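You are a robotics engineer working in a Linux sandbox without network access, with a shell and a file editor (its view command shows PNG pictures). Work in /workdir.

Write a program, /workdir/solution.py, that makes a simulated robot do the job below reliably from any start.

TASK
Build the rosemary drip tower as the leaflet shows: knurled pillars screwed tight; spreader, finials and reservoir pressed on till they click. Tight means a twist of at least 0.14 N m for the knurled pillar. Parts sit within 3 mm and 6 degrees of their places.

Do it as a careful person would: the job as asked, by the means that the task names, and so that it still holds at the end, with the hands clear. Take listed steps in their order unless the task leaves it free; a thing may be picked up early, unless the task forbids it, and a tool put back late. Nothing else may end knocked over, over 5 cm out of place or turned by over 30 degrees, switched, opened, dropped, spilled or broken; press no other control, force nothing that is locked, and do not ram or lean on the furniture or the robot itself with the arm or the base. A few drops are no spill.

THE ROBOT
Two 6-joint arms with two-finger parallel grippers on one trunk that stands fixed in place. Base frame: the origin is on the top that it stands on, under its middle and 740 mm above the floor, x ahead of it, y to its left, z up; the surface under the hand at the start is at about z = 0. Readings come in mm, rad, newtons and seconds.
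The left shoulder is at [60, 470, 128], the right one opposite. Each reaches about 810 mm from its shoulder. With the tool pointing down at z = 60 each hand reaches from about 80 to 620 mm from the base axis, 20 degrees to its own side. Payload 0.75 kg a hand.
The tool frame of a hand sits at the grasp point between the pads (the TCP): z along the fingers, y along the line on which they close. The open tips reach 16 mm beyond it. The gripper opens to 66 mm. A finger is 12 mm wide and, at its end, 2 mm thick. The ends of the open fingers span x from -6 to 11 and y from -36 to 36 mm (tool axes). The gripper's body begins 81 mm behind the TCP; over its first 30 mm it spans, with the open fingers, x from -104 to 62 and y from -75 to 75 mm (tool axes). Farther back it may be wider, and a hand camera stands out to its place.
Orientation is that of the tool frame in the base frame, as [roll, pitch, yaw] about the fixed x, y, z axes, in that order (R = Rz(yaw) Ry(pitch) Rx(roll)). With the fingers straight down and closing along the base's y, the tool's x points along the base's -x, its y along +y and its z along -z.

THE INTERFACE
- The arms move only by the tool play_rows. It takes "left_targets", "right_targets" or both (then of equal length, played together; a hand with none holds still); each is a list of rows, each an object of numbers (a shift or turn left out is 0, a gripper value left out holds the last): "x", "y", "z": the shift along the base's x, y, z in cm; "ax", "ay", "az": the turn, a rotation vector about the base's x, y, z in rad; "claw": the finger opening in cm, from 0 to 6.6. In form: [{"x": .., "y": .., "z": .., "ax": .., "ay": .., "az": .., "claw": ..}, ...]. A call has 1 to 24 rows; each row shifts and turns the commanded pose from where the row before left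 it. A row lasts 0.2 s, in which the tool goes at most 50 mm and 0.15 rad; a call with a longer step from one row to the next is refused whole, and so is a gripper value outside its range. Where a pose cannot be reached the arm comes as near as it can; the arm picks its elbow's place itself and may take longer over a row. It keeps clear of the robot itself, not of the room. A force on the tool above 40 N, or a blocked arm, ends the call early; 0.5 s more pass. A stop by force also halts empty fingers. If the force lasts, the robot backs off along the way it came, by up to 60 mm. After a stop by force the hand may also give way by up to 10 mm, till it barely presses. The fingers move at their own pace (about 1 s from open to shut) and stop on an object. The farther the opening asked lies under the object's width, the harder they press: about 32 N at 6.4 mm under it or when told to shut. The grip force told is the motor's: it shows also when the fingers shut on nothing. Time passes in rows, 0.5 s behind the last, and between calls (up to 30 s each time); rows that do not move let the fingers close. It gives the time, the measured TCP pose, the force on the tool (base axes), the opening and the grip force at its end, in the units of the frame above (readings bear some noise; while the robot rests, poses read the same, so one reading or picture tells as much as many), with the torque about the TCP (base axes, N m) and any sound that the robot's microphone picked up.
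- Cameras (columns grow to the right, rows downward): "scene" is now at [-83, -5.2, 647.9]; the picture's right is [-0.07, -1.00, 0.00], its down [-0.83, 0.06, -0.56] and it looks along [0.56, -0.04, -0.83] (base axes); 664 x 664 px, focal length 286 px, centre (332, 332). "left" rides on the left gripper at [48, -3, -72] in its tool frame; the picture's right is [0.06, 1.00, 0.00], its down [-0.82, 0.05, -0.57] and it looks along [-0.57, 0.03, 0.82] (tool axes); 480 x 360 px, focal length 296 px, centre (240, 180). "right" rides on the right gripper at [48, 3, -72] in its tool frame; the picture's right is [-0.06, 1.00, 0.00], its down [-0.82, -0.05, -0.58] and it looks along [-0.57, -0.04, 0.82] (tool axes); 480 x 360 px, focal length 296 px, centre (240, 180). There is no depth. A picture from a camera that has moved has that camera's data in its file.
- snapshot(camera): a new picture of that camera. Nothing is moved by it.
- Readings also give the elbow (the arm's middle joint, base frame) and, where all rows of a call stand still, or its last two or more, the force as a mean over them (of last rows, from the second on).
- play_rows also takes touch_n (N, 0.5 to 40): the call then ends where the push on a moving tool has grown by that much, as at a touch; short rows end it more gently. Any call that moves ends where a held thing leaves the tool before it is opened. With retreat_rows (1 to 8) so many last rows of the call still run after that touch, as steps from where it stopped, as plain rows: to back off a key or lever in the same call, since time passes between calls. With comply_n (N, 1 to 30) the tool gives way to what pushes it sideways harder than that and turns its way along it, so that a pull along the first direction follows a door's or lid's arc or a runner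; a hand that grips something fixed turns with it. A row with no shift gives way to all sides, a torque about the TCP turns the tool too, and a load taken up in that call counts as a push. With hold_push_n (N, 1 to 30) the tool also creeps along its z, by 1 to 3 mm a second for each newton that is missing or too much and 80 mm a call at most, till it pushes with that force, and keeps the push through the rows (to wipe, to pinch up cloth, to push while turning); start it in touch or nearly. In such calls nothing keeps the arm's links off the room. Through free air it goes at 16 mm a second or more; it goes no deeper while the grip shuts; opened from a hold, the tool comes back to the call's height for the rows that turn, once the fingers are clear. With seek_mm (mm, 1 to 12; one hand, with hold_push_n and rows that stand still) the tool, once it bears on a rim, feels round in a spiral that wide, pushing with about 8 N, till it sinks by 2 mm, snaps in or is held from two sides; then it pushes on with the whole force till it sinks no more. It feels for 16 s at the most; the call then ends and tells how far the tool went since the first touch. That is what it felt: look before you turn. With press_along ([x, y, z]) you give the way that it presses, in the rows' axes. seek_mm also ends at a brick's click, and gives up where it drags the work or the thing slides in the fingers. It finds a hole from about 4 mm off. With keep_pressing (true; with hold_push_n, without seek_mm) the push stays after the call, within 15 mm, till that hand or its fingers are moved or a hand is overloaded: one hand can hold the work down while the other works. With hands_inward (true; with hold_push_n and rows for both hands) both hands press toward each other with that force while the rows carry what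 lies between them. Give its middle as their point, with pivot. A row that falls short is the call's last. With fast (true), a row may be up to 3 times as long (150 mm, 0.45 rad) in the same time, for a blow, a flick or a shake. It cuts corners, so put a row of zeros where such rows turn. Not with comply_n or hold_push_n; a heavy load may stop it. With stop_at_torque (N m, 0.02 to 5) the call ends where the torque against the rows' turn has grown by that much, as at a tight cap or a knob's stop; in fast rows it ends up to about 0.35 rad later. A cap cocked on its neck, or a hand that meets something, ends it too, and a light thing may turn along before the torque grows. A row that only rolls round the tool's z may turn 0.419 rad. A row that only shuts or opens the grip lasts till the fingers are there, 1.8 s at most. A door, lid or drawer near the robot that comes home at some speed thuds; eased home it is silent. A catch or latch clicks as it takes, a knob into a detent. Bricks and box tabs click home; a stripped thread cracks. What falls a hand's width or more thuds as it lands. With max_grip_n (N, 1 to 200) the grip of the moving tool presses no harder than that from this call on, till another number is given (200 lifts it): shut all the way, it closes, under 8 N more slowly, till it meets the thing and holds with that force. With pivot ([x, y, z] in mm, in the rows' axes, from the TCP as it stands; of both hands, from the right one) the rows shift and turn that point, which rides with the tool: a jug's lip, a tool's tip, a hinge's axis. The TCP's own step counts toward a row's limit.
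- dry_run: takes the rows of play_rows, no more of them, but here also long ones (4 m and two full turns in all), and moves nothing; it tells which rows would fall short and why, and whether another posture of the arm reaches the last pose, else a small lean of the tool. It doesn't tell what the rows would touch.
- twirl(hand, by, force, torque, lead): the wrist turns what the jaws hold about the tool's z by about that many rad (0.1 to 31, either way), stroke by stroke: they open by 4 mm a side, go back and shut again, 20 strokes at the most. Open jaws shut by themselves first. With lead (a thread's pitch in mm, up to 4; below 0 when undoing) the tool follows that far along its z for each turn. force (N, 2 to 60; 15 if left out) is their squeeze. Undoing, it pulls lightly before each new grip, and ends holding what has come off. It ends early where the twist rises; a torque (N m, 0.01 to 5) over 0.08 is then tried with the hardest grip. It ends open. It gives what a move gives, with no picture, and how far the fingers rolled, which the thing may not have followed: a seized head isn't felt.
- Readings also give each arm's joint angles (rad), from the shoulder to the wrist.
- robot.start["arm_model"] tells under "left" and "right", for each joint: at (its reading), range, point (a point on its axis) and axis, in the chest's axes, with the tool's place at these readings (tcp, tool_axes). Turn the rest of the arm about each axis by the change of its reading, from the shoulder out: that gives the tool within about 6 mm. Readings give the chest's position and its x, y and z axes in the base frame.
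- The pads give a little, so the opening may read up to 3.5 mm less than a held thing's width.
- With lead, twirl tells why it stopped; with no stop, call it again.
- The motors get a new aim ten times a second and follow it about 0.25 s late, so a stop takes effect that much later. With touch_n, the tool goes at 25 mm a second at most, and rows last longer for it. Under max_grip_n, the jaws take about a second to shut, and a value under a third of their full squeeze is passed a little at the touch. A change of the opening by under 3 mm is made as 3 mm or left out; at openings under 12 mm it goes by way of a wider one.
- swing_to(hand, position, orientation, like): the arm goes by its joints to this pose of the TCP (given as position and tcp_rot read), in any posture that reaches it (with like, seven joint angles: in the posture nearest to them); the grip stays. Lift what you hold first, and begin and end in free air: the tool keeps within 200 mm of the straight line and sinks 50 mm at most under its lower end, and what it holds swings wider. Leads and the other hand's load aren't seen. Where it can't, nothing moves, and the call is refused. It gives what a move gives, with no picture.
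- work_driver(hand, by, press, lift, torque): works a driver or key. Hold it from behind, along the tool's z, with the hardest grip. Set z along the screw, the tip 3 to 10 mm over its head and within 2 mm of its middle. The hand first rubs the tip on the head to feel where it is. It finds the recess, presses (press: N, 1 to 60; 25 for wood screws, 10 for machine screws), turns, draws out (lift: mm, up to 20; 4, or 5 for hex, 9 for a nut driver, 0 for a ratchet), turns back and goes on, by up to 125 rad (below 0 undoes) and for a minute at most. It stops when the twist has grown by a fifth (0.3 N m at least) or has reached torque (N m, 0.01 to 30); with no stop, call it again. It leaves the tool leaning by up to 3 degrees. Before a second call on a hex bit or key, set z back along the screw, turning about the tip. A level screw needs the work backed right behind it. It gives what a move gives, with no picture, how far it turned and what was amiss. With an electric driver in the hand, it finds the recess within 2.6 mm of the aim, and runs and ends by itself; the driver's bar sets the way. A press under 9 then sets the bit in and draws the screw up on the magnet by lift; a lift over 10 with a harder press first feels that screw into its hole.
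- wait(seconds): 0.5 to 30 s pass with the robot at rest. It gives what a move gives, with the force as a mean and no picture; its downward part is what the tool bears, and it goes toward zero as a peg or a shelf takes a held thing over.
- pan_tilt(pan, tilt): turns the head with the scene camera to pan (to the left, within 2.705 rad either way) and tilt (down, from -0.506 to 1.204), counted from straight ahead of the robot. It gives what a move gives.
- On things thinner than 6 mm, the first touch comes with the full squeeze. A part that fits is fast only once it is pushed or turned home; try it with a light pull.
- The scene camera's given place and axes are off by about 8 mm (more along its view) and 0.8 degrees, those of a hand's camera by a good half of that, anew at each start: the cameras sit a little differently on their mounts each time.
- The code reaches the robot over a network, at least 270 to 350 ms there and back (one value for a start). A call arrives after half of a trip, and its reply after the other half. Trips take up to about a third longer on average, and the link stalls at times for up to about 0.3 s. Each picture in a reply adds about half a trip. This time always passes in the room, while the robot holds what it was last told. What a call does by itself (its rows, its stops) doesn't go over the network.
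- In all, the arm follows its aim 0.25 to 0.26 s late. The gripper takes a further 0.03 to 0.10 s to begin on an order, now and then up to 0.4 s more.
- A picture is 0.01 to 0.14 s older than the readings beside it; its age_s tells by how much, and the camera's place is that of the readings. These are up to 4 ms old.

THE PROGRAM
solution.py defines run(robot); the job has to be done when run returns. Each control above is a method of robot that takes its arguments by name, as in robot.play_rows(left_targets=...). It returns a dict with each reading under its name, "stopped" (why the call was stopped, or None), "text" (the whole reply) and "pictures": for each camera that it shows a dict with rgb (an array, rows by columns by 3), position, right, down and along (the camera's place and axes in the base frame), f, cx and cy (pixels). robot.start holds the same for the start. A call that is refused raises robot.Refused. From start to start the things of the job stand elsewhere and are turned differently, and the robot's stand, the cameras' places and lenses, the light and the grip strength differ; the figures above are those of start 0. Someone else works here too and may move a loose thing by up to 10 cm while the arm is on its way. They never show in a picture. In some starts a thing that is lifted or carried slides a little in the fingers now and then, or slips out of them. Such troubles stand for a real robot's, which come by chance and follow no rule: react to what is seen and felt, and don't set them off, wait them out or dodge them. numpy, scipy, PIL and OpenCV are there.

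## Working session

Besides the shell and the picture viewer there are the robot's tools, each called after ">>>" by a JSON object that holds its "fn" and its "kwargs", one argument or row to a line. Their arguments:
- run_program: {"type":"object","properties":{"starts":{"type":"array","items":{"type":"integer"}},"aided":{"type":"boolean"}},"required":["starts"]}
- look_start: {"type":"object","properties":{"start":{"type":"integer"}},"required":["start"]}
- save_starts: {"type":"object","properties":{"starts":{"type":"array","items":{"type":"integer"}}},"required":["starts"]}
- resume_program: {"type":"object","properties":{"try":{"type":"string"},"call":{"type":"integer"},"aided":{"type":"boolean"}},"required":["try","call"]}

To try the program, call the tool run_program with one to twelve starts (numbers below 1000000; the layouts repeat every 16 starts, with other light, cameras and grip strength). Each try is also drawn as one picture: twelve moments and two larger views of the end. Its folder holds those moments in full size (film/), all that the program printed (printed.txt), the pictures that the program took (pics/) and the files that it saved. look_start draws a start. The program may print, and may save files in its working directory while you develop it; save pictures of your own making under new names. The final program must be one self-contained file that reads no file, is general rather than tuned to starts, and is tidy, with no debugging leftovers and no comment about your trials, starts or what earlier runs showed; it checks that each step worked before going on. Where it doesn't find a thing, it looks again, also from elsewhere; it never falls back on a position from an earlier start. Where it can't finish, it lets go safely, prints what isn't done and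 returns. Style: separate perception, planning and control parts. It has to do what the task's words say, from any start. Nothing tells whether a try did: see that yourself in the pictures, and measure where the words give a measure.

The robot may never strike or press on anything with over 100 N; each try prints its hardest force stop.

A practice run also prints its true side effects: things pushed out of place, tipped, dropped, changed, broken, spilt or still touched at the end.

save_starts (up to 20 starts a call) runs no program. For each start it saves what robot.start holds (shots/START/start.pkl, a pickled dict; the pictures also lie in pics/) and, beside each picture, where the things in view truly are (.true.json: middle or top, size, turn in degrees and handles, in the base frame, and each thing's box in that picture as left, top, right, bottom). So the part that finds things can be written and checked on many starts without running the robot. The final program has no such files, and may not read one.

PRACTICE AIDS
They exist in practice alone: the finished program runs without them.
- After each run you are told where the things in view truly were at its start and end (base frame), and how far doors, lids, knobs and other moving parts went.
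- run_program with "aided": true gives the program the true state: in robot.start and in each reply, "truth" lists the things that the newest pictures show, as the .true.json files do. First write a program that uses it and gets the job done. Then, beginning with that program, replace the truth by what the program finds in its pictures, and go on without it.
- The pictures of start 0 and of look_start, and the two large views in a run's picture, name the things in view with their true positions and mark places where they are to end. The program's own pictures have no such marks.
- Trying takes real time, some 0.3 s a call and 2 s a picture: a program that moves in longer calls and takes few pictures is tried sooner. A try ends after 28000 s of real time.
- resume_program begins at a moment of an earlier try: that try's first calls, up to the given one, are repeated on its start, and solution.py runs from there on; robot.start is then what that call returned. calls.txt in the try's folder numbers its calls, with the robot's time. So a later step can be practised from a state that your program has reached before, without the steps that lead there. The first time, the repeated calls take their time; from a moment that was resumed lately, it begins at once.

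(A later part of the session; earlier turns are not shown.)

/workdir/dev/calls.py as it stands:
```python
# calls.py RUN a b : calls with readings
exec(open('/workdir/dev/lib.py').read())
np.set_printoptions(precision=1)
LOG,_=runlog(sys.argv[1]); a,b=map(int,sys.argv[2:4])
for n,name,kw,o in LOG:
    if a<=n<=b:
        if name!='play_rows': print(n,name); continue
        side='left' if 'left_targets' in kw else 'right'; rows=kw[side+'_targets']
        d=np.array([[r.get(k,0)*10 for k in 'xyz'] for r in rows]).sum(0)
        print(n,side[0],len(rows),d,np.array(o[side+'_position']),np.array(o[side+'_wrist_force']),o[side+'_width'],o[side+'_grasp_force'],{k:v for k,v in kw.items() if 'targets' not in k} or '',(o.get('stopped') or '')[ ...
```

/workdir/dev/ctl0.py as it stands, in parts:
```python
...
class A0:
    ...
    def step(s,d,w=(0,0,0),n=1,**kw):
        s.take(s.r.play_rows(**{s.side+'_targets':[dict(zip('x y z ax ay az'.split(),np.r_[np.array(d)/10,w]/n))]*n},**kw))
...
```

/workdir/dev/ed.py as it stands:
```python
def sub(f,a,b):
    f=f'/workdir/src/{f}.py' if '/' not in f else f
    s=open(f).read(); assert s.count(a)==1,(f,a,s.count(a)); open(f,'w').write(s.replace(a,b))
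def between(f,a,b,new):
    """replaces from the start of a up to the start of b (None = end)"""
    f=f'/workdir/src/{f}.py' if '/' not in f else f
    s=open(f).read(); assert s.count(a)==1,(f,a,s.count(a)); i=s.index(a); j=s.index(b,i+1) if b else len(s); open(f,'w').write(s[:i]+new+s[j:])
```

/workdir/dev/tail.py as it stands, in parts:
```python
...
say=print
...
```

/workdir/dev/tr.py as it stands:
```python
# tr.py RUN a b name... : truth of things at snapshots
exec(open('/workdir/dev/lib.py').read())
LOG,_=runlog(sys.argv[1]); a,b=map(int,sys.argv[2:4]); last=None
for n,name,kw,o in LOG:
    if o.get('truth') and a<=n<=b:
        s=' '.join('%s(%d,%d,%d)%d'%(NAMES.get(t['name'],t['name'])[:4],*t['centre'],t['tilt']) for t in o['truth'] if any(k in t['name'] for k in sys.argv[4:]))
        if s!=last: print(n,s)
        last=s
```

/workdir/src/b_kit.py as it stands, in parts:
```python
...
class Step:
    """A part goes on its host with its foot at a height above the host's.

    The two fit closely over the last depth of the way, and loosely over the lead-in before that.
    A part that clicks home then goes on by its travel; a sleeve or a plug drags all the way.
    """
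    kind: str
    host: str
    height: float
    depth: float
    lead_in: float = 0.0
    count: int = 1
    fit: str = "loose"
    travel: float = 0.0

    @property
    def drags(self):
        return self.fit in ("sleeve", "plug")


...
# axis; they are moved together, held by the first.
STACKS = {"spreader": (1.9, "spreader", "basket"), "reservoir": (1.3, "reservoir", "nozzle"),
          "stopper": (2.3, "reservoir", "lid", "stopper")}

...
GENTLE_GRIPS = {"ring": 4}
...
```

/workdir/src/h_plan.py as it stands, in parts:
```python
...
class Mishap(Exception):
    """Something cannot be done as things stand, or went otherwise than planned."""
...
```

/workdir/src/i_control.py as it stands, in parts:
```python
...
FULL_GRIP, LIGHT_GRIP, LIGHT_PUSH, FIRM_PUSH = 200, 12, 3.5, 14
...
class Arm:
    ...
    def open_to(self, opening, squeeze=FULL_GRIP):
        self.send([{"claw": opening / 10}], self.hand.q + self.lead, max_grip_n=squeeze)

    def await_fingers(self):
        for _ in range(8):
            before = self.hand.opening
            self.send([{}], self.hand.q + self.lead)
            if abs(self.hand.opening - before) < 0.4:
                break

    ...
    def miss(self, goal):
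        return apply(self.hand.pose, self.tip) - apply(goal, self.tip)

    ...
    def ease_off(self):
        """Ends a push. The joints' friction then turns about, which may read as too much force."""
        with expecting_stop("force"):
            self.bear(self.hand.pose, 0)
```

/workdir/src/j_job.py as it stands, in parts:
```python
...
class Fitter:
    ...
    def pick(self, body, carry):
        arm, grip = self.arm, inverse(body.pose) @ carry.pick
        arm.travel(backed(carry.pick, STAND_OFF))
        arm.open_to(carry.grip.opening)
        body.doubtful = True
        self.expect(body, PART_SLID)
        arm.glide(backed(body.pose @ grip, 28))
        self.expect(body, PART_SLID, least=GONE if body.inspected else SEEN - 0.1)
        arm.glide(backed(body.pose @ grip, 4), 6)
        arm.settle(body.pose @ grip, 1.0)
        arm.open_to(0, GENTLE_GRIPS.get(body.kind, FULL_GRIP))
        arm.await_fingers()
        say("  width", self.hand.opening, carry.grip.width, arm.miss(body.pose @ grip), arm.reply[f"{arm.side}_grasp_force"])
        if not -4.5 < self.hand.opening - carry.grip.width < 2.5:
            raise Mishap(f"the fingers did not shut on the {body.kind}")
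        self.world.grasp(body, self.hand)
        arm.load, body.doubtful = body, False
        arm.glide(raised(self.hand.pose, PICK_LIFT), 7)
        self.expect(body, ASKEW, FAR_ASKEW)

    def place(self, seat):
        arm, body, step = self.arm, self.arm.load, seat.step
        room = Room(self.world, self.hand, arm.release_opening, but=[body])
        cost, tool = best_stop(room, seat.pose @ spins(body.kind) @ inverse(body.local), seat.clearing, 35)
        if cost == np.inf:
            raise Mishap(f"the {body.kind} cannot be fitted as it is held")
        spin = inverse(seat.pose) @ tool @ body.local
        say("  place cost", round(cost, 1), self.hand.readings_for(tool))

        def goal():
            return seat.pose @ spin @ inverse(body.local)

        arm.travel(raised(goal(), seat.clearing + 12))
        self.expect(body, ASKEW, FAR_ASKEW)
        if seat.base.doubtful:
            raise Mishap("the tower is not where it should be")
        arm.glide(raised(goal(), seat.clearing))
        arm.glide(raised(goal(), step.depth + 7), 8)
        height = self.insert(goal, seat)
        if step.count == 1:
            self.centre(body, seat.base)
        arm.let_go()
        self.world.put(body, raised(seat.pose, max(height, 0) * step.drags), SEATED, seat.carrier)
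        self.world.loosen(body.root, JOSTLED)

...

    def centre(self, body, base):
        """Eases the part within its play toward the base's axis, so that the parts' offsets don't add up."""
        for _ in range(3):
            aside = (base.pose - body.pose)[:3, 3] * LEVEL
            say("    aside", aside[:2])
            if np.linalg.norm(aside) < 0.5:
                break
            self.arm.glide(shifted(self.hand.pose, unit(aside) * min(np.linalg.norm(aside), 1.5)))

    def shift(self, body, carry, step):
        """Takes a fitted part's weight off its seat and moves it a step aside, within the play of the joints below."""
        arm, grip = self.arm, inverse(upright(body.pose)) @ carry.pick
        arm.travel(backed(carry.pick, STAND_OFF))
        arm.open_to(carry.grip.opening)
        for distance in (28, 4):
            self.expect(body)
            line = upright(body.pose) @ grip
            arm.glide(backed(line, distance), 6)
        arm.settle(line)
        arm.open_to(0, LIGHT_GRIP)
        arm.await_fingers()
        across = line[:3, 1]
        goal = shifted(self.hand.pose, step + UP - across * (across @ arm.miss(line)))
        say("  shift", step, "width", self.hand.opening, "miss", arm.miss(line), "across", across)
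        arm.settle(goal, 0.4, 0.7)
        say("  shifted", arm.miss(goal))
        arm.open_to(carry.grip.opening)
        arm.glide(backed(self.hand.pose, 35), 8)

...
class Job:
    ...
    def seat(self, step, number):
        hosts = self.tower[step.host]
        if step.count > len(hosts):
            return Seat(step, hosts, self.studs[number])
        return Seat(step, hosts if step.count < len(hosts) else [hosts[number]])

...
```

```bash
cd /workdir && sed -i 's/"spreader": (1.9,/"spreader": (1.8,/; s/"stopper": (2.3,/"stopper": (1.8,/' src/b_kit.py; sed -n '/== saucer/,/== beaker/p' runs/034_start31/out.txt | cut -c1-210; sed -n '/== ring/,/== lid/p' runs/034_start41/out.txt | grep -v "   press" | cut -c1-190;  sed -n '/== ring/,/== res/p' runs/034_start29/out.txt | cut -c1-210
```

```text
== saucer 0 call 66 cpu 20
    look 69 0.75/1.00 err [0. 0. 0.] tilt 0/0 z 0.0 dar79 pla81 pal77 pla76 spr70 fin76
saucer right 0 cost 10.3 True
    look 73 0.67/1.00 err [-3.9 -0.8 -0.3] tilt 0/0 z 0.0 
    look 75 0.60/1.00 err [-3.9 -0.8 -0.3] tilt 0/0 z 0.0 
   ! 78 [('stopped', 'stopped in row 1 (right hand): the force on the tool passed its limit at 40 N (the readings are from after the stop); the commanded pose is now the measured one')]
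Trying again: stopped in row 1 (right hand): the force on the tool passed its limit at 40 N (the readings are from after the stop); the commanded pose is now the measured one.
   inspect saucer [ 295.8 -477.9    6.7] [ 295.9 -478.1    7. ] 0 0.70
saucer right 0 cost 10.3 True
    look 91 0.68/1.00 err [-3.8 -0.8 -0.2] tilt 0/0 z 0.0 
    look 93 0.63/1.00 err [-3.8 -0.8 -0.2] tilt 0/0 z 0.0 
  width 56.9 57.8 [-0.6  0.  -0.4] 29.3
    look 100 0.65/0.85 err [-3.7 -1.3  0.5] tilt 0/0 z 34.0 
  place cost 7.2 [ 1.2  0.6  1.3  0.   1.2 -0.1]
    look 102 0.61/0.85 err [ 0.5  0.9 -0.1] tilt 0/0 z 53.0 bas79 dar64 pla94 pla94 fin91
    look 105 0.57/0.85 err [ 0.2  0.2 -0.6] tilt 0/0 z 31.0 bas74 dar65 fin97
      lower -0.2,0.2,5.0/0 -0.3,-0.9,3.2/0 0.2,-0.4,1.0/-0 0.4,-0.3,0.7/1 0.5,-0.6,0.1/1 0.5,-0.5,-0.1/2 0.5,-0.6,-0.1/3 0.6,-0.6,-0.2/4 0.5,-0.6,-0.2/4
    tap [0. 0.] [ 0.5 -0.6  0.1]
    aside [-0.5  0.6]
    aside [-0.6  0.6]
    aside [-0.6  0.6]
    look 126 0.63/1.00 err [ 0.2  0.  -0.2] tilt 0/0 z 20.0 bas71 dar61 pla92 fin91
  seated [0.2 1.  0.1] 0.1
== beaker 0 call 126 cpu 24
== ring 0 call 1013 cpu 61
    look 1016 0.51/0.61 err [0. 0. 0.] tilt 0/0 z 0.0 pal74 dar65 pla62 knu46 pla72 cha64 knu52
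ring left 12 cost 11.5 True
    look 1020 0.75/1.00 err [-0.5  0.6 -0.2] tilt 0/0 z 0.0 bas64 sau63
    look 1022 0.76/1.00 err [-0.5  0.8 -0.3] tilt 0/0 z 0.0 bas69 sau73
  width 48.0 31.9 [-0.6  0.1 -0.4] 2.7
Trying again: the fingers did not shut on the ring.
   inspect ring [111.5 197.4   3.7] [111.1 196.9   3.4] 0 0.80
ring left 12 cost 11.4 True
    look 1040 0.77/1.00 err [-0.   0.4 -0. ] tilt 0/0 z 0.0 
    look 1042 0.79/1.00 err [ 0.1  0.4 -0.1] tilt 0/0 z 0.0 
  width 48.0 31.9 [-0.1  0.8 -0.4] 3.2
Trying again: the fingers did not shut on the ring.
   inspect ring [111.1 197.    3.9] [110.5 197.    3.1] 0 0.83
ring left 12 cost 11.5 True
    look 1060 0.78/1.00 err [ 0.4  0.8 -0.1] tilt 0/0 z 0.0 bas57 knu68 knu65 bea74 sau59
    look 1062 0.77/1.00 err [ 0.4  0.9 -0.1] tilt 0/0 z 0.0 bas58 sau76
  width 29.2 31.9 [-0.4 -0.2 -0.2] 2.8
    look 1069 0.78/0.80 err [ 0.3  0.6 -0.6] tilt 2/0 z 33.0 bas54 knu64 sau61
  place cost 7.0 [-1.1  0.5  0.8  0.   1.7 -0.1]
    look 1071 0.76/0.80 err [ 0.4 -0.3 -0.5] tilt 0/3 z 263.0 pal65 dar10 noz64
    look 1074 0.74/0.80 err [ 0.6 -0.2 -0.5] tilt 0/3 z 240.0 pal62 dar10 bas79 noz53
      lower -0.2,-0.5,22.7/1 0.2,0.2,18.7/-0 0.2,0.0,18.5/1 -0.1,-0.3,18.2/1 -0.0,-0.6,17.5/2 0.1,-1.1,14.1/1 -0.4,-0.1,13.7/2 0.2,-0.4,8.7/0 -0.4,0.6,8.6/1 -0.5,0.4,8.7/2 -0.6,0.4,8.5/3 -0.
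    tap [0. 0.] [ 0.2 -0.4  8.7]
    look 1092 0.71/0.82 err [0.7 0.7 1.9] tilt 3/3 z 229.0 pal62 dar10 bas80 noz62
      lower -0.1,-0.5,7.8/-1 0.2,-1.1,7.7/-0 -0.2,-0.5,5.9/-0 0.0,-1.0,5.6/0 0.2,-0.7,2.4/-0 0.4,-1.1,2.1/0 -0.0,-0.9,2.0/1 -0.3,-1.1,1.7/2 -0.5,-0.8,1.7/3 -0.4,-0.9,1.6/3 -0.7,-0.9,1.5/4 -0
    tap [-0.2  0.5] [-0.6 -0.4  1.7]
    aside [ 2.  -0.1]
    aside [ 1.4 -0.1]
    aside [0.6 0.8]
    look 1120 0.70/0.89 err [0.4 0.3 0.4] tilt 0/0 z 216.0 pal72 dar77 noz50
  seated [ 0.4  0.  -0. ] 0.1
== reservoir 0 call 1120 cpu 66
    look 1123 0.60/0.55 err [0. 0. 0.] tilt 0/0 z 0.0 pal78 dar64 pla61 knu49 cha67 pla74
reservoir right 24 cost 0.4 True
    look 1127 0.71/0.92  
    look 1129 0.72/1.00  
  width 55.0 56 [ 0.6 -0.6 -1.1] 29.2
   ! 1134 [('stopped', 'stopped in row 6 (right hand): the held thing left the tool; the commanded pose is now the measured one')]
Trying again: stopped in row 6 (right hand): the held thing left the tool; the commanded pose is now the measured one.
   ! 1135 [('stopped', 'stopped in row 1 (right hand): the held thing left the tool; the commanded pose is now the measured one')]
Trying again: stopped in row 1 (right hand): the held thing left the tool; the commanded pose is now the measured one.
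   inspect reservoir [ 533.1 -411.4   27. ] [ 532.9 -411.4   27. ] 0 0.80
reservoir right 24 cost 0.5 True
    look 1155 0.75/0.93  
    look 1157 0.75/1.00  
  width 55.4 56 [-0.5 -0.2 -0.5] 28.7
    look 1166 0.70/0.80  
  place cost 0.0 [ 1.1  0.3  1.   0.   1.4 -0. ]
    look 1168 0.61/0.80  pal65 noz8 rin56
    look 1171 0.63/0.80  pal68 noz47 rin47
      lower 0.2,-1.6,8.8/-0 0.6,-1.3,8.7/0 -0.6,-0.1,8.5/1 0.0,-0.4,6.6/1 -0.6,-0.2,6.4/2 -0.9,-0.9,2.0/1 0.2,0.4,1.1/1 0.9,0.2,0.6/2 1.0,-0.2,0.5/2 0.7,-0.3,0.3/3 0.8,-0.3,0.3/4 0.7,-0.4,0.
    tap [0. 0.] [ 1.  -0.2  0.5]
    aside [0.4 0.3]
    look 1198 0.66/1.00  pal67 noz57
  seated [ 0.4 -0.5 -0. ] 0.1
  press with right 24
    look 1200 0.66/0.85  pal72
      lower 0.2,-0.7,11.0/0 0.3,-0.4,10.1/1 1.0,0.4,9.0/1 0.7,-0.1,9.1/2 0.1,-0.5,9.0/2 0.3,-0.1,9.0/3 0.9,-0.2,8.7/4
   ! 1213 [('heard', 'snap')]
  plumb [-0.9 -0.5 -1.2 -0.4] truth nozz[-1  0]
== lid 0 call 1230 cpu 72
== ring 0 call 1006 cpu 56
    look 1009 0.49/0.63 err [0. 0. 0.] tilt 0/0 z 0.0 pal75 dar63 pla61 knu44 pla69 cha62 knu46
ring right 33 cost 11.8 True
    look 1012 0.73/1.00 err [-1.4 -0.8 -0.1] tilt 0/0 z 0.0 
    look 1014 0.72/1.00 err [-1.4 -0.8 -0.1] tilt 0/0 z 0.0 
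  width 29.6 31.9 [-0.4  0.6  0.9] 3.5
    look 1024 0.75/0.79 err [-1.3 -0.4 -1. ] tilt 2/0 z 27.0 
  place cost 4.5 [ 1.  -0.1  1.8  0.   1.  -0.1]
    look 1026 0.71/0.79 err [ 0.5  0.8 -1.1] tilt 1/2 z 270.0 pal61 noz58 fin75
    look 1029 0.69/0.79 err [ 0.5  0.9 -0.4] tilt 0/3 z 244.0 pal61 noz55
      lower -0.3,0.1,21.3/0 0.1,0.2,20.5/1 -0.4,-0.2,18.3/0 0.3,0.3,16.4/0 -0.1,0.1,13.6/-0 0.3,0.3,13.0/0 0.6,0.7,12.6/1 0.0,0.5,11.8/2 -0.3,0.4,11.4/2 -0.2,0.2,9.8/2 -0.5,0.3,8.7/3 -0.7,-0.1,6.4/2 -0.8,-0.4,4
    tap [0. 0.] [-0.7 -0.8 -0.5]
    aside [-0.3  1.5]
    aside [-1.3 -0.2]
    aside [-1.1 -0.1]
    look 1054 0.21/0.75 err [  0.    0.3 -12.3] tilt 0/26 z 223.0 pal49 dar89 noz37
  seated [ 0. -0.  0.] 0.0
  reconsider 0.00 [0. 0. 0.] 0 0.89 [ 0.8  0.3 12. ] 24 0.89 [ 0.8  0.4 12. ] 24 0.89 [ 0.9  0.2 12.1] 24 0.86 [ 1.1  0.2 12.4] 25
Trying again: the ring does not sit right.
ring right 12 cost 5.5 True
    look 1068 0.80/1.00 err [ 0.7  0.3 -0.5] tilt 27/26 z 223.0 pal58 noz43 fin66
    look 1070 0.76/1.00 err [ 0.7  0.4 -0.5] tilt 27/26 z 223.0 pal55 noz41 fin77
  width 30.4 31.9 [ 0.8 -0.   0.1] 3.7
    look 1077 0.69/0.80 err [ 0.3  0.3 -0.5] tilt 28/25 z 253.0 pal47 noz60 fin72
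  place cost 5.5 [ 1.   0.1  1.4 -0.   1.4 -0. ]
    look 1079 0.72/0.81 err [ 0.1  0.1 -0.3] tilt 0/3 z 264.0 pal60 dar33 noz56
    look 1082 0.71/0.81 err [ 0.2 -0.3  0.1] tilt 0/3 z 242.0 pal58 dar17 noz48
      lower 1.5,0.0,21.4/1 1.0,-0.1,20.3/1 1.1,0.3,18.1/1 0.6,0.1,15.1/0 1.1,0.6,14.3/1 0.5,-0.2,13.5/1 0.4,-0.2,13.3/2 0.6,0.1,12.2/2 0.3,0.0,10.3/2 0.3,0.1,8.5/2 0.5,0.2,4.6/1 1.0,0.5,1.0/0 1.0,0.7,0.7/1 0.6,
    tap [0. 0.] [0.6 0.4 0.3]
    aside [-1.9 -0.1]
    aside [-0.8  0.4]
    aside [-0.6  0.7]
    look 1111 0.61/0.89 err [-0.5  0.6  0.1] tilt 0/0 z 216.0 pal63 dar70 noz43
  seated [-0.3 -0.3 -0.1] 0.0
== reservoir 0 call 1111 cpu 60
```

```bash
cd /workdir && python3 dev/calls.py 034_start31 73 99 | cut -c1-130; echo; python3 dev/calls.py 034_start41 1021 1030 | cut -c1-130;  python3 dev/calls.py 034_start41 1041 1050 | cut -c1-130; python3 dev/calls.py 034_start41 1061 1068 | cut -c1-130; python3 dev/tr.py 034_start31 60 100 saucer base
```

```text
73 snapshot
74 r 2 [  0.1   0.3 -27.8] [ 309.4 -472.8   50.6] [ 0.4 -1.3  4.8] 66.0 0.0   
75 snapshot
76 r 4 [ -0.3  -2.  -23.2] [ 309.1 -473.9   26.6] [1.3 1.  5.8] 66.0 0.1   
77 r 1 [-0.7  0.9 -4.1] [ 308.4 -473.1   22.1] [ 1.9 -0.1  5.7] 66.0 0.1   
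78 r 1 [0 0 0] [ 308.3 -473.2   21.8] [ 4.7 -0.8  0. ] 56.2 29.0 {'max_grip_n': 200} stopped in row 1 (right hand): the force 
79 r 1 [0 0 0] [ 308.3 -473.2   21.7] [ 4.9 -1.1  0.8] 56.2 28.8   
80 r 2 [ 0.  -0.  -0.1] [ 308.3 -473.3   21.7] [ 4.8 -1.1 -0.3] 56.2 29.3   
81 r 1 [0 0 0] [ 308.5 -473.3   21.7] [ 4.9 -0.1  0.2] 66.0 0.0 {'max_grip_n': 200}  
82 r 5 [ 2.1  0.6 38.4] [ 307.7 -472.8   54.5] [ 1.3 -0.9 -8. ] 66.0 0.0   
83 r 10 [-49.2  44.3  20.2] [ 264.6 -427.8   80.1] [ 9.1  1.8 -2.3] 66.0 0.1   
84 snapshot
85 r 11 [  1.5 -48.1   3. ] [ 261.9 -476.1   82.3] [-7.6  0.1 -2.9] 66.0 0.0   
86 snapshot
87 r 11 [ -2.8 -49.2  -2.7] [ 261.3 -525.3   80.1] [ 8.  -3.8  0.4] 66.0 0.1   
88 snapshot
89 r 15 [50.3 49.9 -1.3] [ 307.  -475.5   77.5] [-8.7 -0.3 -1.1] 66.0 0.0   
90 r 1 [0 0 0] [ 307.7 -475.6   77.6] [-7.2 -0.4 -1.4] 66.0 0.2 {'max_grip_n': 200}  
91 snapshot
92 r 2 [ -3.7   0.7 -30.4] [ 308.  -475.4   52.4] [ 0.3 -0.3  6.1] 66.0 0.0   
93 snapshot
94 r 5 [ -0.1  -0.  -24. ] [ 308.9 -475.3   27.7] [ 2.  -1.1  5.2] 66.0 0.0   
95 r 1 [-0.8 -0.8 -4.3] [ 308.2 -475.8   23.3] [0.5 1.4 5.9] 66.0 0.1   
96 r 1 [-0.9  0.8  1.2] [ 306.6 -475.7   22.4] [ 5.4 -0.4  0.3] 66.0 0.1   
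97 r 1 [0 0 0] [ 306.2 -475.7   22.2] [ 5.4 -0.4  1. ] 56.9 28.6 {'max_grip_n': 200}  
98 r 1 [0 0 0] [ 306.2 -475.7   22.2] [5.1 0.3 1.3] 56.9 29.3   
99 r 6 [ 4.5 -0.2 39.5] [ 306.  -474.7   56.3] [ 0.7  0.2 -8.7] 56.9 28.7   

1021 l 2 [  0.4  -5.4 -24.4] [108.5 206.8  42.8] [ 0.6 -2.6  6. ] 49.9 0.2   
1022 snapshot
1023 l 4 [  1.3  -5.  -22. ] [108.7 201.7  21.3] [ 1.3 -2.1  6.2] 49.9 0.1   
1024 l 1 [ 0.9 -0.8 -3.4] [108.9 201.1  18. ] [-0.7 -1.6  5.6] 49.9 0.0   
1025 l 1 [0 0 0] [108.6 201.   17.9] [-1.5  1.3  7. ] 48.0 2.2 {'max_grip_n': 4}  
1026 l 1 [0 0 0] [108.7 201.   17.9] [-2.3  1.5  7.6] 48.0 2.7   
1027 l 1 [0 0 0] [108.7 201.   17.9] [-0.6  1.   6.9] 48.0 2.8   
1028 l 2 [-0.4 -2.9  3.2] [108.9 200.   18.1] [ 0.5 -1.3 -0.7] 29.2 4.0   
1029 l 1 [0 0 0] [110.  200.4  18. ] [ 1.9 -1.4 -0.2] 46.8 0.2 {'max_grip_n': 200}  
1030 l 5 [-0.8  5.  38. ] [109.  209.7  50.3] [ 1.2 -0.7 -8.1] 46.8 0.1   
1041 l 2 [ -2.1  -5.5 -28.2] [110.3 206.3  47.6] [ 0.3 -1.1  6.1] 49.9 0.0   
1042 snapshot
1043 l 5 [ -2.4  -5.1 -24.2] [107.3 200.4  25.3] [ 1.6 -1.3  5.2] 49.9 0.0   
1044 l 1 [-0.4  1.2 -6.5] [107.3 201.5  18. ] [ 2.4 -0.3 11.6] 49.9 0.2   
1045 l 1 [0 0 0] [106.5 201.6  18. ] [ 1.8 -0.6 11. ] 48.0 3.4 {'max_grip_n': 4}  
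1046 l 1 [0 0 0] [106.4 201.6  18. ] [ 1.1 -0.5 11.6] 48.0 3.2   
1047 l 1 [0 0 0] [106.4 201.6  18. ] [ 1.2 -0.8 12.4] 48.0 3.1   
1048 l 2 [ 0.1 -2.4  3.3] [106.  200.   18.1] [ 1.  -1.1  2.7] 33.9 0.0   
1049 l 1 [0 0 0] [105.5 199.9  18.1] [ 0.5 -1.3  2.5] 52.3 0.1 {'max_grip_n': 200}  
1050 l 5 [ 2.9  4.4 37.9] [105.2 208.   48.5] [ 0.1 -0.7 -9.2] 52.3 0.1   
1061 l 3 [  4.7  -0.1 -32.4] [105.2 206.6  45.5] [ 0.1 -1.6  5.5] 49.9 0.0   
1062 snapshot
1063 l 4 [  3.8  -4.6 -22.3] [109.5 200.8  23.1] [-0.2 -2.4  6.2] 49.9 0.1   
1064 l 1 [ 0.1 -0.5 -4. ] [109.1 199.9  19.2] [-0.5 -2.3  5.8] 49.9 0.0   
1065 l 1 [ 0.6 -1.3  3. ] [109.6 200.2  18.8] [ 0.3 -4.  -1.9] 49.9 0.0   
1066 l 1 [0 0 0] [109.8 200.9  18.7] [-0.4  0.4 -0.4] 29.2 3.0 {'max_grip_n': 4}  
1067 l 1 [0 0 0] [109.8 200.9  18.7] [ 0.2  1.  -0.3] 29.2 2.8   
1068 l 6 [-0.4 -2.4 39. ] [110.9 203.   51.5] [ 1.1  1.3 -9.1] 29.2 3.1   
60 base(265,-4,17)0 sauc(305,-475,7)0
100 base(265,-4,17)0 sauc(304,-475,41)0
```

```bash
cd /workdir/dev && PYTHONPATH=. python3 - <<'E'
from ed import *
sub('j_job','''        if step.count == 1:
            self.centre(body, seat.base)
''','')
between('j_job','    def centre(self, body, base):','    def shift(self, body, carry, step):','')
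sub('j_job','''        arm.open_to(0, GENTLE_GRIPS.get(body.kind, FULL_GRIP))
        arm.await_fingers()
        say("  width", self.hand.opening, carry.grip.width, arm.miss(body.pose @ grip), arm.reply[f"{arm.side}_grasp_force"])
        if not -4.5 < self.hand.opening - carry.grip.width < 2.5:
            raise Mishap(f"the fingers did not shut on the {body.kind}")
''','''        if not arm.shut_on(carry.grip.width, GENTLE_GRIPS.get(body.kind, FULL_GRIP)):
            raise Mishap(f"the fingers did not shut on the {body.kind}")
        say("  width", self.hand.opening, carry.grip.width, arm.miss(body.pose @ grip), arm.reply[f"{arm.side}_grasp_force"])
''')
sub('j_job','''        arm.open_to(0, LIGHT_GRIP)
        arm.await_fingers()
''','''        if not arm.shut_on(carry.grip.width, LIGHT_GRIP):
            raise Mishap(f"the fingers did not shut on the {body.kind}")
''')
sub('i_control','''    @property
    def release_opening(self):''','''    def shut_on(self, width, squeeze):
        """Tells whether the fingers shut on a thing of that width. Tips that drag on the table are eased off it."""
        self.open_to(0, squeeze)
        self.await_fingers()
        if self.hand.opening > width + 2.5:
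            self.ease_off()
            self.await_fingers()
        return -4.5 < self.hand.opening - width < 2.5

    @property
    def release_opening(self):''')
E
cd /workdir; KEEP=0 EXP=dev/x4.py ./mk
```

```text
(no output)
```

>>> {"fn": "run_program", "kwargs": {
  "starts": [46,50,42,43,44,45],
  "aided": true
}}

```text
start 46: the program ran to its end; ended at 2324 s after 1451 calls; force stops 0; side effects: none; picture: runs/035_start46/film.png
truly, at the start (base frame, mm): tower base middle [165.0, -73.0, 17.0], turned -90.0 degrees; drip saucer middle [170.0, -318.0, 7.0], turned -160.0 degrees; beaker middle [70.0, -251.0, 26.0], turned 95.0 degrees; plain pillar middle [376.0, 192.0, 58.0], turned -88.0 degrees; plain pillar middle [301.0, 189.0, 58.0], turned -88.0 degrees; dark shelf middle [329.0, 44.0, 16.0], turned -85.0 degrees; pale shelf middle [405.0, 51.0, 16.0], turned -85.0 degrees; herb chamber middle [343.0, -397.0, 31.0], turned 154.0 degrees; stem filter middle [277.0, -99.0, 35.0], turned 18.0 degrees; rosemary basket middle [228.0, 71.0, 19.0], turned 167.0 degrees; drip nozzle middle [408.0, -180.0, 46.0], turned -81.0 degrees; sealing ring middle [439.0, 311.0, 4.0], turned -90.0 degrees; reservoir lid middle [305.0, -251.0, 8.0], turned 121.0 degrees; vent stopper middle [417.0, -239.0, 41.0], turned -81.0 degrees; knurled pillar middle [370.0, 332.0, 63.0], turned -88.0 degrees; finial middle [138.0, 312.0, 11.0], turned 39.0 degrees
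truly, at the end (base frame, mm): tower base middle [165.0, -73.0, 17.0], turned -90.0 degrees; drip saucer middle [165.0, -72.0, 27.0], turned -144.0 degrees; beaker middle [165.0, -71.0, 51.0], turned 80.0 degrees; plain pillar middle [165.0, -5.0, 166.0], turned 43.0 degrees; plain pillar middle [165.0, -141.0, 166.0], turned -88.0 degrees; dark shelf middle [165.0, -73.0, 112.0], turned -90.0 degrees; pale shelf middle [165.0, -73.0, 202.0], turned -90.0 degrees; herb chamber middle [165.0, -73.0, 115.0], turned -131.0 degrees; stem filter middle [166.0, -72.0, 132.0], turned 150.0 degrees; rosemary basket middle [166.0, -73.0, 139.0], turned -118.0 degrees; drip nozzle middle [165.0, -73.0, 212.0], turned -46.0 degrees; sealing ring middle [165.0, -73.0, 220.0], turned 179.0 degrees; reservoir lid middle [165.0, -72.0, 280.0], turned 151.0 degrees; vent stopper middle [165.0, -72.0, 288.0], turned -34.0 degrees; knurled pillar middle [165.0, -141.0, 75.0], turned -130.0 degrees; finial middle [165.0, -141.0, 217.0], turned 144.0 degrees
cpu 151 calls 1451 The tower is built.

start 50: the program ran to its end; ended at 2923 s after 1933 calls; force stops 4, the hardest at 40 N; side effects: none; picture: runs/035_start50/film.png
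truly, at the start (base frame, mm): tower base middle [216.0, -88.0, 17.0], turned -90.0 degrees; drip saucer middle [88.0, -157.0, 7.0], turned -86.0 degrees; beaker middle [324.0, -410.0, 26.0], turned 54.0 degrees; plain pillar middle [370.0, 55.0, 58.0], turned -90.0 degrees; plain pillar middle [295.0, 55.0, 58.0], turned -90.0 degrees; dark shelf middle [338.0, -139.0, 16.0], turned -88.0 degrees; pale shelf middle [414.0, -135.0, 16.0], turned -88.0 degrees; herb chamber middle [519.0, -393.0, 31.0], turned 133.0 degrees; stem filter middle [278.0, -550.0, 35.0], turned 143.0 degrees; rosemary basket middle [478.0, 173.0, 19.0], turned 142.0 degrees; drip nozzle middle [405.0, -365.0, 46.0], turned -90.0 degrees; sealing ring middle [152.0, 226.0, 4.0], turned -169.0 degrees; reservoir lid middle [118.0, -313.0, 8.0], turned -90.0 degrees; vent stopper middle [405.0, -425.0, 41.0], turned -90.0 degrees; knurled pillar middle [370.0, 195.0, 63.0], turned -90.0 degrees; finial middle [80.0, 140.0, 11.0], turned -141.0 degrees
truly, at the end (base frame, mm): tower base middle [215.0, -88.0, 17.0], turned -90.0 degrees; drip saucer middle [214.0, -89.0, 27.0], turned -116.0 degrees; beaker middle [213.0, -88.0, 51.0], turned 113.0 degrees; plain pillar middle [215.0, -20.0, 166.0], turned -79.0 degrees; plain pillar middle [214.0, -156.0, 166.0], turned -105.0 degrees; dark shelf middle [214.0, -88.0, 112.0], turned -90.0 degrees; pale shelf middle [214.0, -88.0, 202.0], turned -90.0 degrees; herb chamber middle [214.0, -89.0, 115.0], turned 118.0 degrees; stem filter middle [215.0, -89.0, 132.0], turned -135.0 degrees; rosemary basket middle [215.0, -89.0, 139.0], turned 80.0 degrees; drip nozzle middle [213.0, -88.0, 212.0], turned -58.0 degrees; reservoir lid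 middle [212.0, -88.0, 280.0], turned 47.0 degrees; vent stopper middle [208.0, -89.0, 294.0], turned 71.0 degrees; knurled pillar middle [214.0, -156.0, 75.0], turned -142.0 degrees; finial middle [214.0, -156.0, 217.0], turned 141.0 degrees; knurled pillar middle [215.0, -20.0, 75.0], turned -131.0 degrees
cpu 183 calls 1933 Giving up: the stopper does not sit flat. Not fitted: stopper.

start 42: the program ran to its end; ended at 2816 s after 1825 calls; force stops 0; side effects: none; picture: runs/035_start42/film.png
truly, at the start (base frame, mm): tower base middle [227.0, -2.0, 17.0], turned -68.0 degrees; drip saucer middle [90.0, -139.0, 7.0], turned 176.0 degrees; beaker middle [298.0, -195.0, 26.0], turned -170.0 degrees; plain pillar middle [420.0, 155.0, 58.0], turned -90.0 degrees; plain pillar middle [345.0, 155.0, 58.0], turned -90.0 degrees; dark shelf middle [384.0, 20.0, 16.0], turned -88.0 degrees; pale shelf middle [460.0, 23.0, 16.0], turned -88.0 degrees; herb chamber middle [291.0, -476.0, 31.0], turned 141.0 degrees; stem filter middle [193.0, -326.0, 35.0], turned 163.0 degrees; rosemary basket middle [159.0, 204.0, 19.0], turned -39.0 degrees; drip nozzle middle [406.0, -254.0, 46.0], turned -84.0 degrees; sealing ring middle [513.0, 287.0, 4.0], turned 41.0 degrees; reservoir lid middle [551.0, -433.0, 8.0], turned 17.0 degrees; vent stopper middle [411.0, -314.0, 41.0], turned -84.0 degrees; knurled pillar middle [420.0, 295.0, 63.0], turned -90.0 degrees; finial middle [279.0, 265.0, 19.0], turned 8.0 degrees
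truly, at the end (base frame, mm): tower base middle [228.0, -3.0, 17.0], turned -68.0 degrees; drip saucer middle [228.0, -2.0, 27.0], turned 163.0 degrees; beaker middle [229.0, -3.0, 51.0], turned -125.0 degrees; plain pillar middle [203.0, 60.0, 166.0], turned 47.0 degrees; plain pillar middle [253.0, -67.0, 166.0], turned -111.0 degrees; dark shelf middle [227.0, -3.0, 112.0], turned -68.0 degrees; pale shelf middle [228.0, -3.0, 202.0], turned -69.0 degrees; herb chamber middle [227.0, -3.0, 115.0], turned -115.0 degrees; stem filter middle [226.0, -3.0, 132.0], turned -133.0 degrees; rosemary basket middle [227.0, -3.0, 139.0], turned -23.0 degrees; drip nozzle middle [228.0, -3.0, 212.0], turned 178.0 degrees; sealing ring middle [228.0, -2.0, 220.0], turned 0.0 degrees; reservoir lid middle [227.0, -3.0, 280.0], turned 93.0 degrees; vent stopper middle [227.0, -3.0, 288.0], turned -165.0 degrees; knurled pillar middle [253.0, -66.0, 75.0], turned -120.0 degrees; finial middle [203.0, 60.0, 217.0], turned -22.0 degrees
cpu 159 calls 1825 The tower is built.

start 43: the program ran to its end; ended at 2799 s after 1764 calls; force stops 2, the hardest at 52 N; side effects: none; picture: runs/035_start43/film.png
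truly, at the start (base frame, mm): tower base middle [201.0, -7.0, 17.0], turned 6.0 degrees; drip saucer middle [247.0, -205.0, 7.0], turned -35.0 degrees; beaker middle [218.0, -348.0, 26.0], turned 118.0 degrees; plain pillar middle [420.0, 155.0, 58.0], turned -90.0 degrees; plain pillar middle [345.0, 155.0, 58.0], turned -90.0 degrees; dark shelf middle [374.0, 1.0, 16.0], turned -97.0 degrees; pale shelf middle [450.0, -8.0, 16.0], turned -97.0 degrees; herb chamber middle [542.0, -299.0, 31.0], turned 37.0 degrees; stem filter middle [117.0, -146.0, 35.0], turned -105.0 degrees; rosemary basket middle [499.0, 341.0, 19.0], turned -156.0 degrees; drip nozzle middle [445.0, -254.0, 46.0], turned -85.0 degrees; sealing ring middle [119.0, 160.0, 4.0], turned -36.0 degrees; reservoir lid middle [329.0, -394.0, 8.0], turned -178.0 degrees; vent stopper middle [450.0, -314.0, 41.0], turned -85.0 degrees; knurled pillar middle [420.0, 295.0, 63.0], turned -90.0 degrees; finial middle [212.0, 358.0, 11.0], turned 75.0 degrees
truly, at the end (base frame, mm): tower base middle [200.0, -8.0, 17.0], turned 6.0 degrees; drip saucer middle [200.0, -9.0, 27.0], turned -5.0 degrees; beaker middle [199.0, -10.0, 51.0], turned 133.0 degrees; plain pillar middle [133.0, -14.0, 166.0], turned -165.0 degrees; plain pillar middle [268.0, -1.0, 166.0], turned -43.0 degrees; dark shelf middle [200.0, -9.0, 112.0], turned 6.0 degrees; pale shelf middle [200.0, -7.0, 202.0], turned -175.0 degrees; herb chamber middle [199.0, -8.0, 115.0], turned 85.0 degrees; stem filter middle [200.0, -8.0, 132.0], turned -105.0 degrees; rosemary basket middle [199.0, -8.0, 139.0], turned 131.0 degrees; drip nozzle middle [200.0, -7.0, 212.0], turned -41.0 degrees; sealing ring middle [200.0, -7.0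, 220.0], turned -40.0 degrees; reservoir lid middle [200.0, -7.0, 280.0], turned -124.0 degrees; vent stopper middle [199.0, -7.0, 288.0], turned -11.0 degrees; knurled pillar middle [268.0, -1.0, 75.0], turned -120.0 degrees; finial middle [268.0, -1.0, 217.0], turned -138.0 degrees
cpu 285 calls 1764 The tower is built.

start 44: the program ran to its end; ended at 2212 s after 1408 calls; force stops 0; side effects: none; picture: runs/035_start44/film.png
truly, at the start (base frame, mm): tower base middle [211.0, -20.0, 17.0], turned 167.0 degrees; drip saucer middle [325.0, -292.0, 7.0], turned 38.0 degrees; beaker middle [157.0, -166.0, 26.0], turned 124.0 degrees; plain pillar middle [420.0, 105.0, 58.0], turned -90.0 degrees; plain pillar middle [345.0, 105.0, 58.0], turned -90.0 degrees; dark shelf middle [371.0, -51.0, 16.0], turned -91.0 degrees; pale shelf middle [447.0, -52.0, 16.0], turned -91.0 degrees; herb chamber middle [366.0, -396.0, 31.0], turned -122.0 degrees; stem filter middle [170.0, -247.0, 35.0], turned -12.0 degrees; rosemary basket middle [140.0, 240.0, 19.0], turned 66.0 degrees; drip nozzle middle [455.0, -315.0, 46.0], turned -90.0 degrees; sealing ring middle [183.0, 323.0, 4.0], turned 90.0 degrees; reservoir lid middle [639.0, -341.0, 8.0], turned 40.0 degrees; vent stopper middle [455.0, -375.0, 41.0], turned -90.0 degrees; knurled pillar middle [420.0, 245.0, 63.0], turned -90.0 degrees; finial middle [420.0, 59.0, 11.0], turned 0.0 degrees
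truly, at the end (base frame, mm): tower base middle [210.0, -17.0, 17.0], turned 168.0 degrees; drip saucer middle [210.0, -17.0, 27.0], turned 57.0 degrees; beaker middle [210.0, -18.0, 51.0], turned 125.0 degrees; plain pillar middle [144.0, -3.0, 166.0], turned -150.0 degrees; plain pillar middle [277.0, -31.0, 166.0], turned -105.0 degrees; dark shelf middle [210.0, -17.0, 112.0], turned -12.0 degrees; pale shelf middle [210.0, -16.0, 202.0], turned 168.0 degrees; herb chamber middle [210.0, -16.0, 115.0], turned -136.0 degrees; stem filter middle [211.0, -16.0, 132.0], turned -12.0 degrees; rosemary basket middle [210.0, -16.0, 139.0], turned 80.0 degrees; drip nozzle middle [210.0, -17.0, 212.0], turned -45.0 degrees; sealing ring middle [210.0, -16.0, 220.0], turned -45.0 degrees; reservoir lid middle [210.0, -17.0, 280.0], turned 71.0 degrees; vent stopper middle [209.0, -17.0, 288.0], turned -46.0 degrees; knurled pillar middle [277.0, -31.0, 75.0], turned -126.0 degrees; finial middle [277.0, -31.0, 217.0], turned -29.0 degrees
cpu 93 calls 1408 The tower is built.

start 45: the program ran to its end; ended at 903 s after 406 calls; force stops 0; side effects: none; picture: runs/035_start45/film.png
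truly, at the start (base frame, mm): tower base middle [287.0, -105.0, 17.0], turned -91.0 degrees; drip saucer middle [146.0, -173.0, 7.0], turned -177.0 degrees; beaker middle [297.0, -549.0, 26.0], turned -91.0 degrees; plain pillar middle [428.0, 47.0, 58.0], turned -92.0 degrees; plain pillar middle [353.0, 49.0, 58.0], turned -92.0 degrees; dark shelf middle [404.0, -110.0, 16.0], turned -90.0 degrees; pale shelf middle [480.0, -110.0, 16.0], turned -90.0 degrees; herb chamber middle [258.0, -278.0, 31.0], turned -173.0 degrees; stem filter middle [375.0, -272.0, 35.0], turned -165.0 degrees; rosemary basket middle [534.0, 269.0, 19.0], turned 29.0 degrees; drip nozzle middle [467.0, -406.0, 46.0], turned -90.0 degrees; sealing ring middle [137.0, 203.0, 4.0], turned 80.0 degrees; reservoir lid middle [216.0, -383.0, 8.0], turned 77.0 degrees; vent stopper middle [467.0, -466.0, 41.0], turned -90.0 degrees; knurled pillar middle [432.0, 187.0, 63.0], turned -92.0 degrees; finial middle [196.0, 123.0, 11.0], turned 165.0 degrees
truly, at the end (base frame, mm): tower base middle [286.0, -106.0, 17.0], turned -92.0 degrees; drip saucer middle [286.0, -105.0, 27.0], turned 166.0 degrees; beaker middle [285.0, -104.0, 51.0], turned -18.0 degrees; plain pillar middle [428.0, 47.0, 58.0], turned -91.0 degrees; plain pillar middle [292.0, 42.0, 17.0], turned -77.0 degrees; dark shelf middle [404.0, -110.0, 16.0], turned -90.0 degrees; pale shelf middle [480.0, -110.0, 16.0], turned -90.0 degrees; herb chamber middle [258.0, -278.0, 31.0], turned -173.0 degrees; stem filter middle [375.0, -272.0, 35.0], turned -165.0 degrees; rosemary basket middle [534.0, 269.0, 19.0], turned 29.0 degrees; drip nozzle middle [467.0, -406.0, 46.0], turned -90.0 degrees; sealing ring middle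 [137.0, 203.0, 4.0], turned 80.0 degrees; reservoir lid middle [216.0, -383.0, 8.0], turned 77.0 degrees; vent stopper middle [467.0, -466.0, 41.0], turned -90.0 degrees; knurled pillar middle [284.0, -174.0, 75.0], turned -160.0 degrees; finial middle [196.0, 123.0, 11.0], turned 165.0 degrees
cpu 544 calls 406 Giving up: no knurled pillar can be reached. Not fitted: knurled pillar, dark shelf, chamber, filter, basket,
```

```bash
cd /workdir; sed -n '/== stopper/,$p' runs/035_start50/out.txt | grep -v "   press\|   ! " | cut -c1-175 | head -60; grep -n "passed its limit" runs/035_start43/out.txt | cut -c1-100
```

```text
== stopper 0 call 1360 cpu 113
    look 1362 0.61/0.53 err [0. 0. 0.] tilt 0/0 z 0.0 pal69 dar77 pla69 knu58 pla75 cha68 knu18
stopper right 12 cost 13.1 True
    look 1365 0.73/0.90 err [0.7 1.3 0. ] tilt 0/0 z 28.0 
    look 1367 0.68/0.87 err [0.7 1.3 0. ] tilt 0/0 z 28.0 
  width 16.6 17.8 [-0.1 -0.8  0.8] 32.2
    look 1373 0.68/0.65 err [1.  0.5 0.2] tilt 1/0 z 60.0 
Trying DROP ('stopper', 0)
Trying again: left.
A view is left out: there is no room for the camera.
   inspect stopper [ 539.5 -428.5   11.9] [ 538.8 -428.    11.5] 180 0.56 [ 532.5 -438.6   27.8] 69 0.31
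stopper right 45 cost 41.0 False
    look 1395 0.55/1.00  
    look 1397 0.52/1.00  
  width 16.6 17.8 [1.2 1.  0.6] 33.1
    look 1404 0.52/0.76 err [-0.2  5.2 -8.3] tilt 178/180 z 32.0 
      lower 0.1,1.3,9.9/-0 -0.8,1.4,8.6/0 -0.5,-0.2,5.2/-1 -0.7,1.7,4.1/-0 -0.4,0.4,2.0/-0 0.2,1.0,1.8/0 0.2,1.1,1.8/1 0.2,1.3,1.8/2 0.2,1.3,1.8/3
Trying again: the stopper had to be moved first.
   inspect stopper [ 106.4 -179.2    4.6] [  98.2 -173.6    8.8] 90 0.66 [  98.2 -174.6   11.3] 87 0.63
stopper right 10 cost 46.1 False
    look 1433 0.52/1.00 err [0.1 1.  0.1] tilt 90/90 z -3.0 
    look 1435 0.45/1.00 err [0.  0.9 0.2] tilt 90/90 z -3.0 
  width 16.3 17.8 [-0.1 -0.3 -1.1] 32.6
    look 1442 0.34/0.60 err [-1.4  0.5 -0.6] tilt 90/90 z 30.0 
Trying again: the right hand finds no free way.
      lower -0.3,1.0,14.1/1 -0.2,-0.7,12.4/1 -0.3,-1.0,10.0/0 0.1,1.2,8.7/1 0.2,-0.0,6.9/1 0.1,-0.6,4.7/0 0.4,0.4,3.3/1 0.3,-0.2,1.8/1 0.1,-0.3,0.6/1 0.2,-0.2,0.6/2 0.2,0.0,0.
   inspect stopper [ 100.1 -179.8    8.6] [ 101.5 -183.9    7.2] 92 0.65 [ 101.2 -184.8    9.4] 93 0.62
stopper right 80 cost 40.6 True
    look 1473 0.64/1.00 err [ 0.1 -0.1  0.2] tilt 90/90 z -2.0 bas34 sau92
    look 1475 0.52/1.00 err [ 0.  -0.   0.2] tilt 91/90 z -2.0 bas45
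  width 16.3 17.8 [-1.9 -1.3 -2.1] 33.0
    look 1481 0.49/0.78 err [ 0.5 -0.   0.5] tilt 91/90 z 31.0 bas37
  place cost 11.3 [ 1.7 -0.1  2.  -1.4  1.4  1.9]
    look 1484 0.19/0.79 err [0.2 0.8 0.9] tilt 1/0 z 313.0 
Trying again: the stopper is not where it should be.
      lower 0.4,-0.8,13.2/-0 0.6,0.5,12.7/1 0.7,0.3,10.6/0 0.9,-0.4,8.7/0 1.0,-0.3,6.7/0 0.9,-0.5,5.2/0 -0.1,-0.1,2.9/0 -0.1,-0.7,1.6/0 -0.1,-0.5,1.5/1 -0.1,-0.4,1.5/2 -0.1,-0
   inspect stopper [  99.8 -180.2    9.5] [  95.4 -183.4    7.6] 90 0.62 [  95.3 -184.2    9.5] 91 0.62
stopper right 55 cost 17.1 True
    look 1514 0.00/1.00 err [ 33.  -55.1  -0. ] tilt 90/90 z -4.0 bas61
Trying again: the stopper is not where it should be.
   inspect stopper [  95.2 -183.7    9. ]
A view is left out: there is no room for the camera.
   inspect stopper [  61.7 -126.9    8.4] [  61.6 -127.3    8.5] 92 0.63 [  51.1 -132.9   27.2] 68 0.45
stopper right 80 cost 34.0 True
    look 1539 0.63/1.00 err [-0.6  0.6  0.6] tilt 91/90 z -4.0 bas55
    look 1541 0.61/1.00 err [-0.6  0.6  0.6] tilt 90/90 z -4.0 bas47
  width 16.3 17.8 [ 0.3 -0.  -0. ] 32.7
    look 1547 0.47/0.69 err [0.1 0.5 0.7] tilt 90/90 z 29.0 bas65
Trying again: the stopper cannot be fitted as it is held.
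      lower 0.1,0.0,11.6/-0 0.3,-0.8,9.9/-0 0.3,-0.4,8.6/-0 0.4,2.6,8.3/1 0.4,1.7,7.5/1 0.5,1.1,5.9/1 0.3,0.6,4.9/2 0.4,0.5,2.3/1 0.5,1.3,1.8/2 0.5,1.4,1.7/3 0.5,1.4,1.6/3 0.5
   inspect stopper [ 100.5 -178.5    9.7] [  98.7 -178.     8.5] 89 0.67 [  98.2 -178.4    9.5] 90 0.67
stopper right 50 cost 21.0 True
    look 1580 0.69/1.00 err [0.1 0.1 0.2] tilt 89/90 z -4.0 bas49 dar66 pla98
    look 1582 0.62/1.00 err [ 0.1 -0.   0.1] tilt 89/90 z -4.0 bas57 dar67
  width 16.3 17.8 [ 0.3 -0.3 -1.3] 33.0
    look 1590 0.51/0.55 err [ 3.1 -1.6 -2.2] tilt 87/90 z 28.0 bas36
  place cost 5.1 [ 1.6  0.   1.5 -0.8  1.6 -1.6]
    look 1593 0.76/0.55 err [ 4.8  1.8 -4.8] tilt 15/4 z 316.0 dar44 res44 lid57
    look 1596 0.79/0.55 err [ 4.4  1.7 -6.2] tilt 1/18 z 296.0 pal67 lid85
      lower -0.1,0.2,10.7/-1 0.1,0.3,9.1/-0 -0.5,-0.4,7.5/-0 -0.6,-0.3,6.4/-0 -0.3,-0.5,6.0/1 -0.2,-0.1,5.9/1 -0.1,0.0,6.0/2 -0.4,0.2,5.9/3 -0.4,0.1,5.9/4 -1.7,0.1,5.7/6 -3.2,
302:   ! 1224 [('stopped', 'stopped in row 1 (left hand): the force on the tool passed its limit at 
303:Trying again: stopped in row 1 (left hand): the force on the tool passed its limit at 52 N (the 
308:   ! 1243 [('stopped', 'stopped in row 1 (left hand): the force on the tool passed its limit at 
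309:Trying again: stopped in row 1 (left hand): the force on the tool passed its limit at 50 N (the 
```

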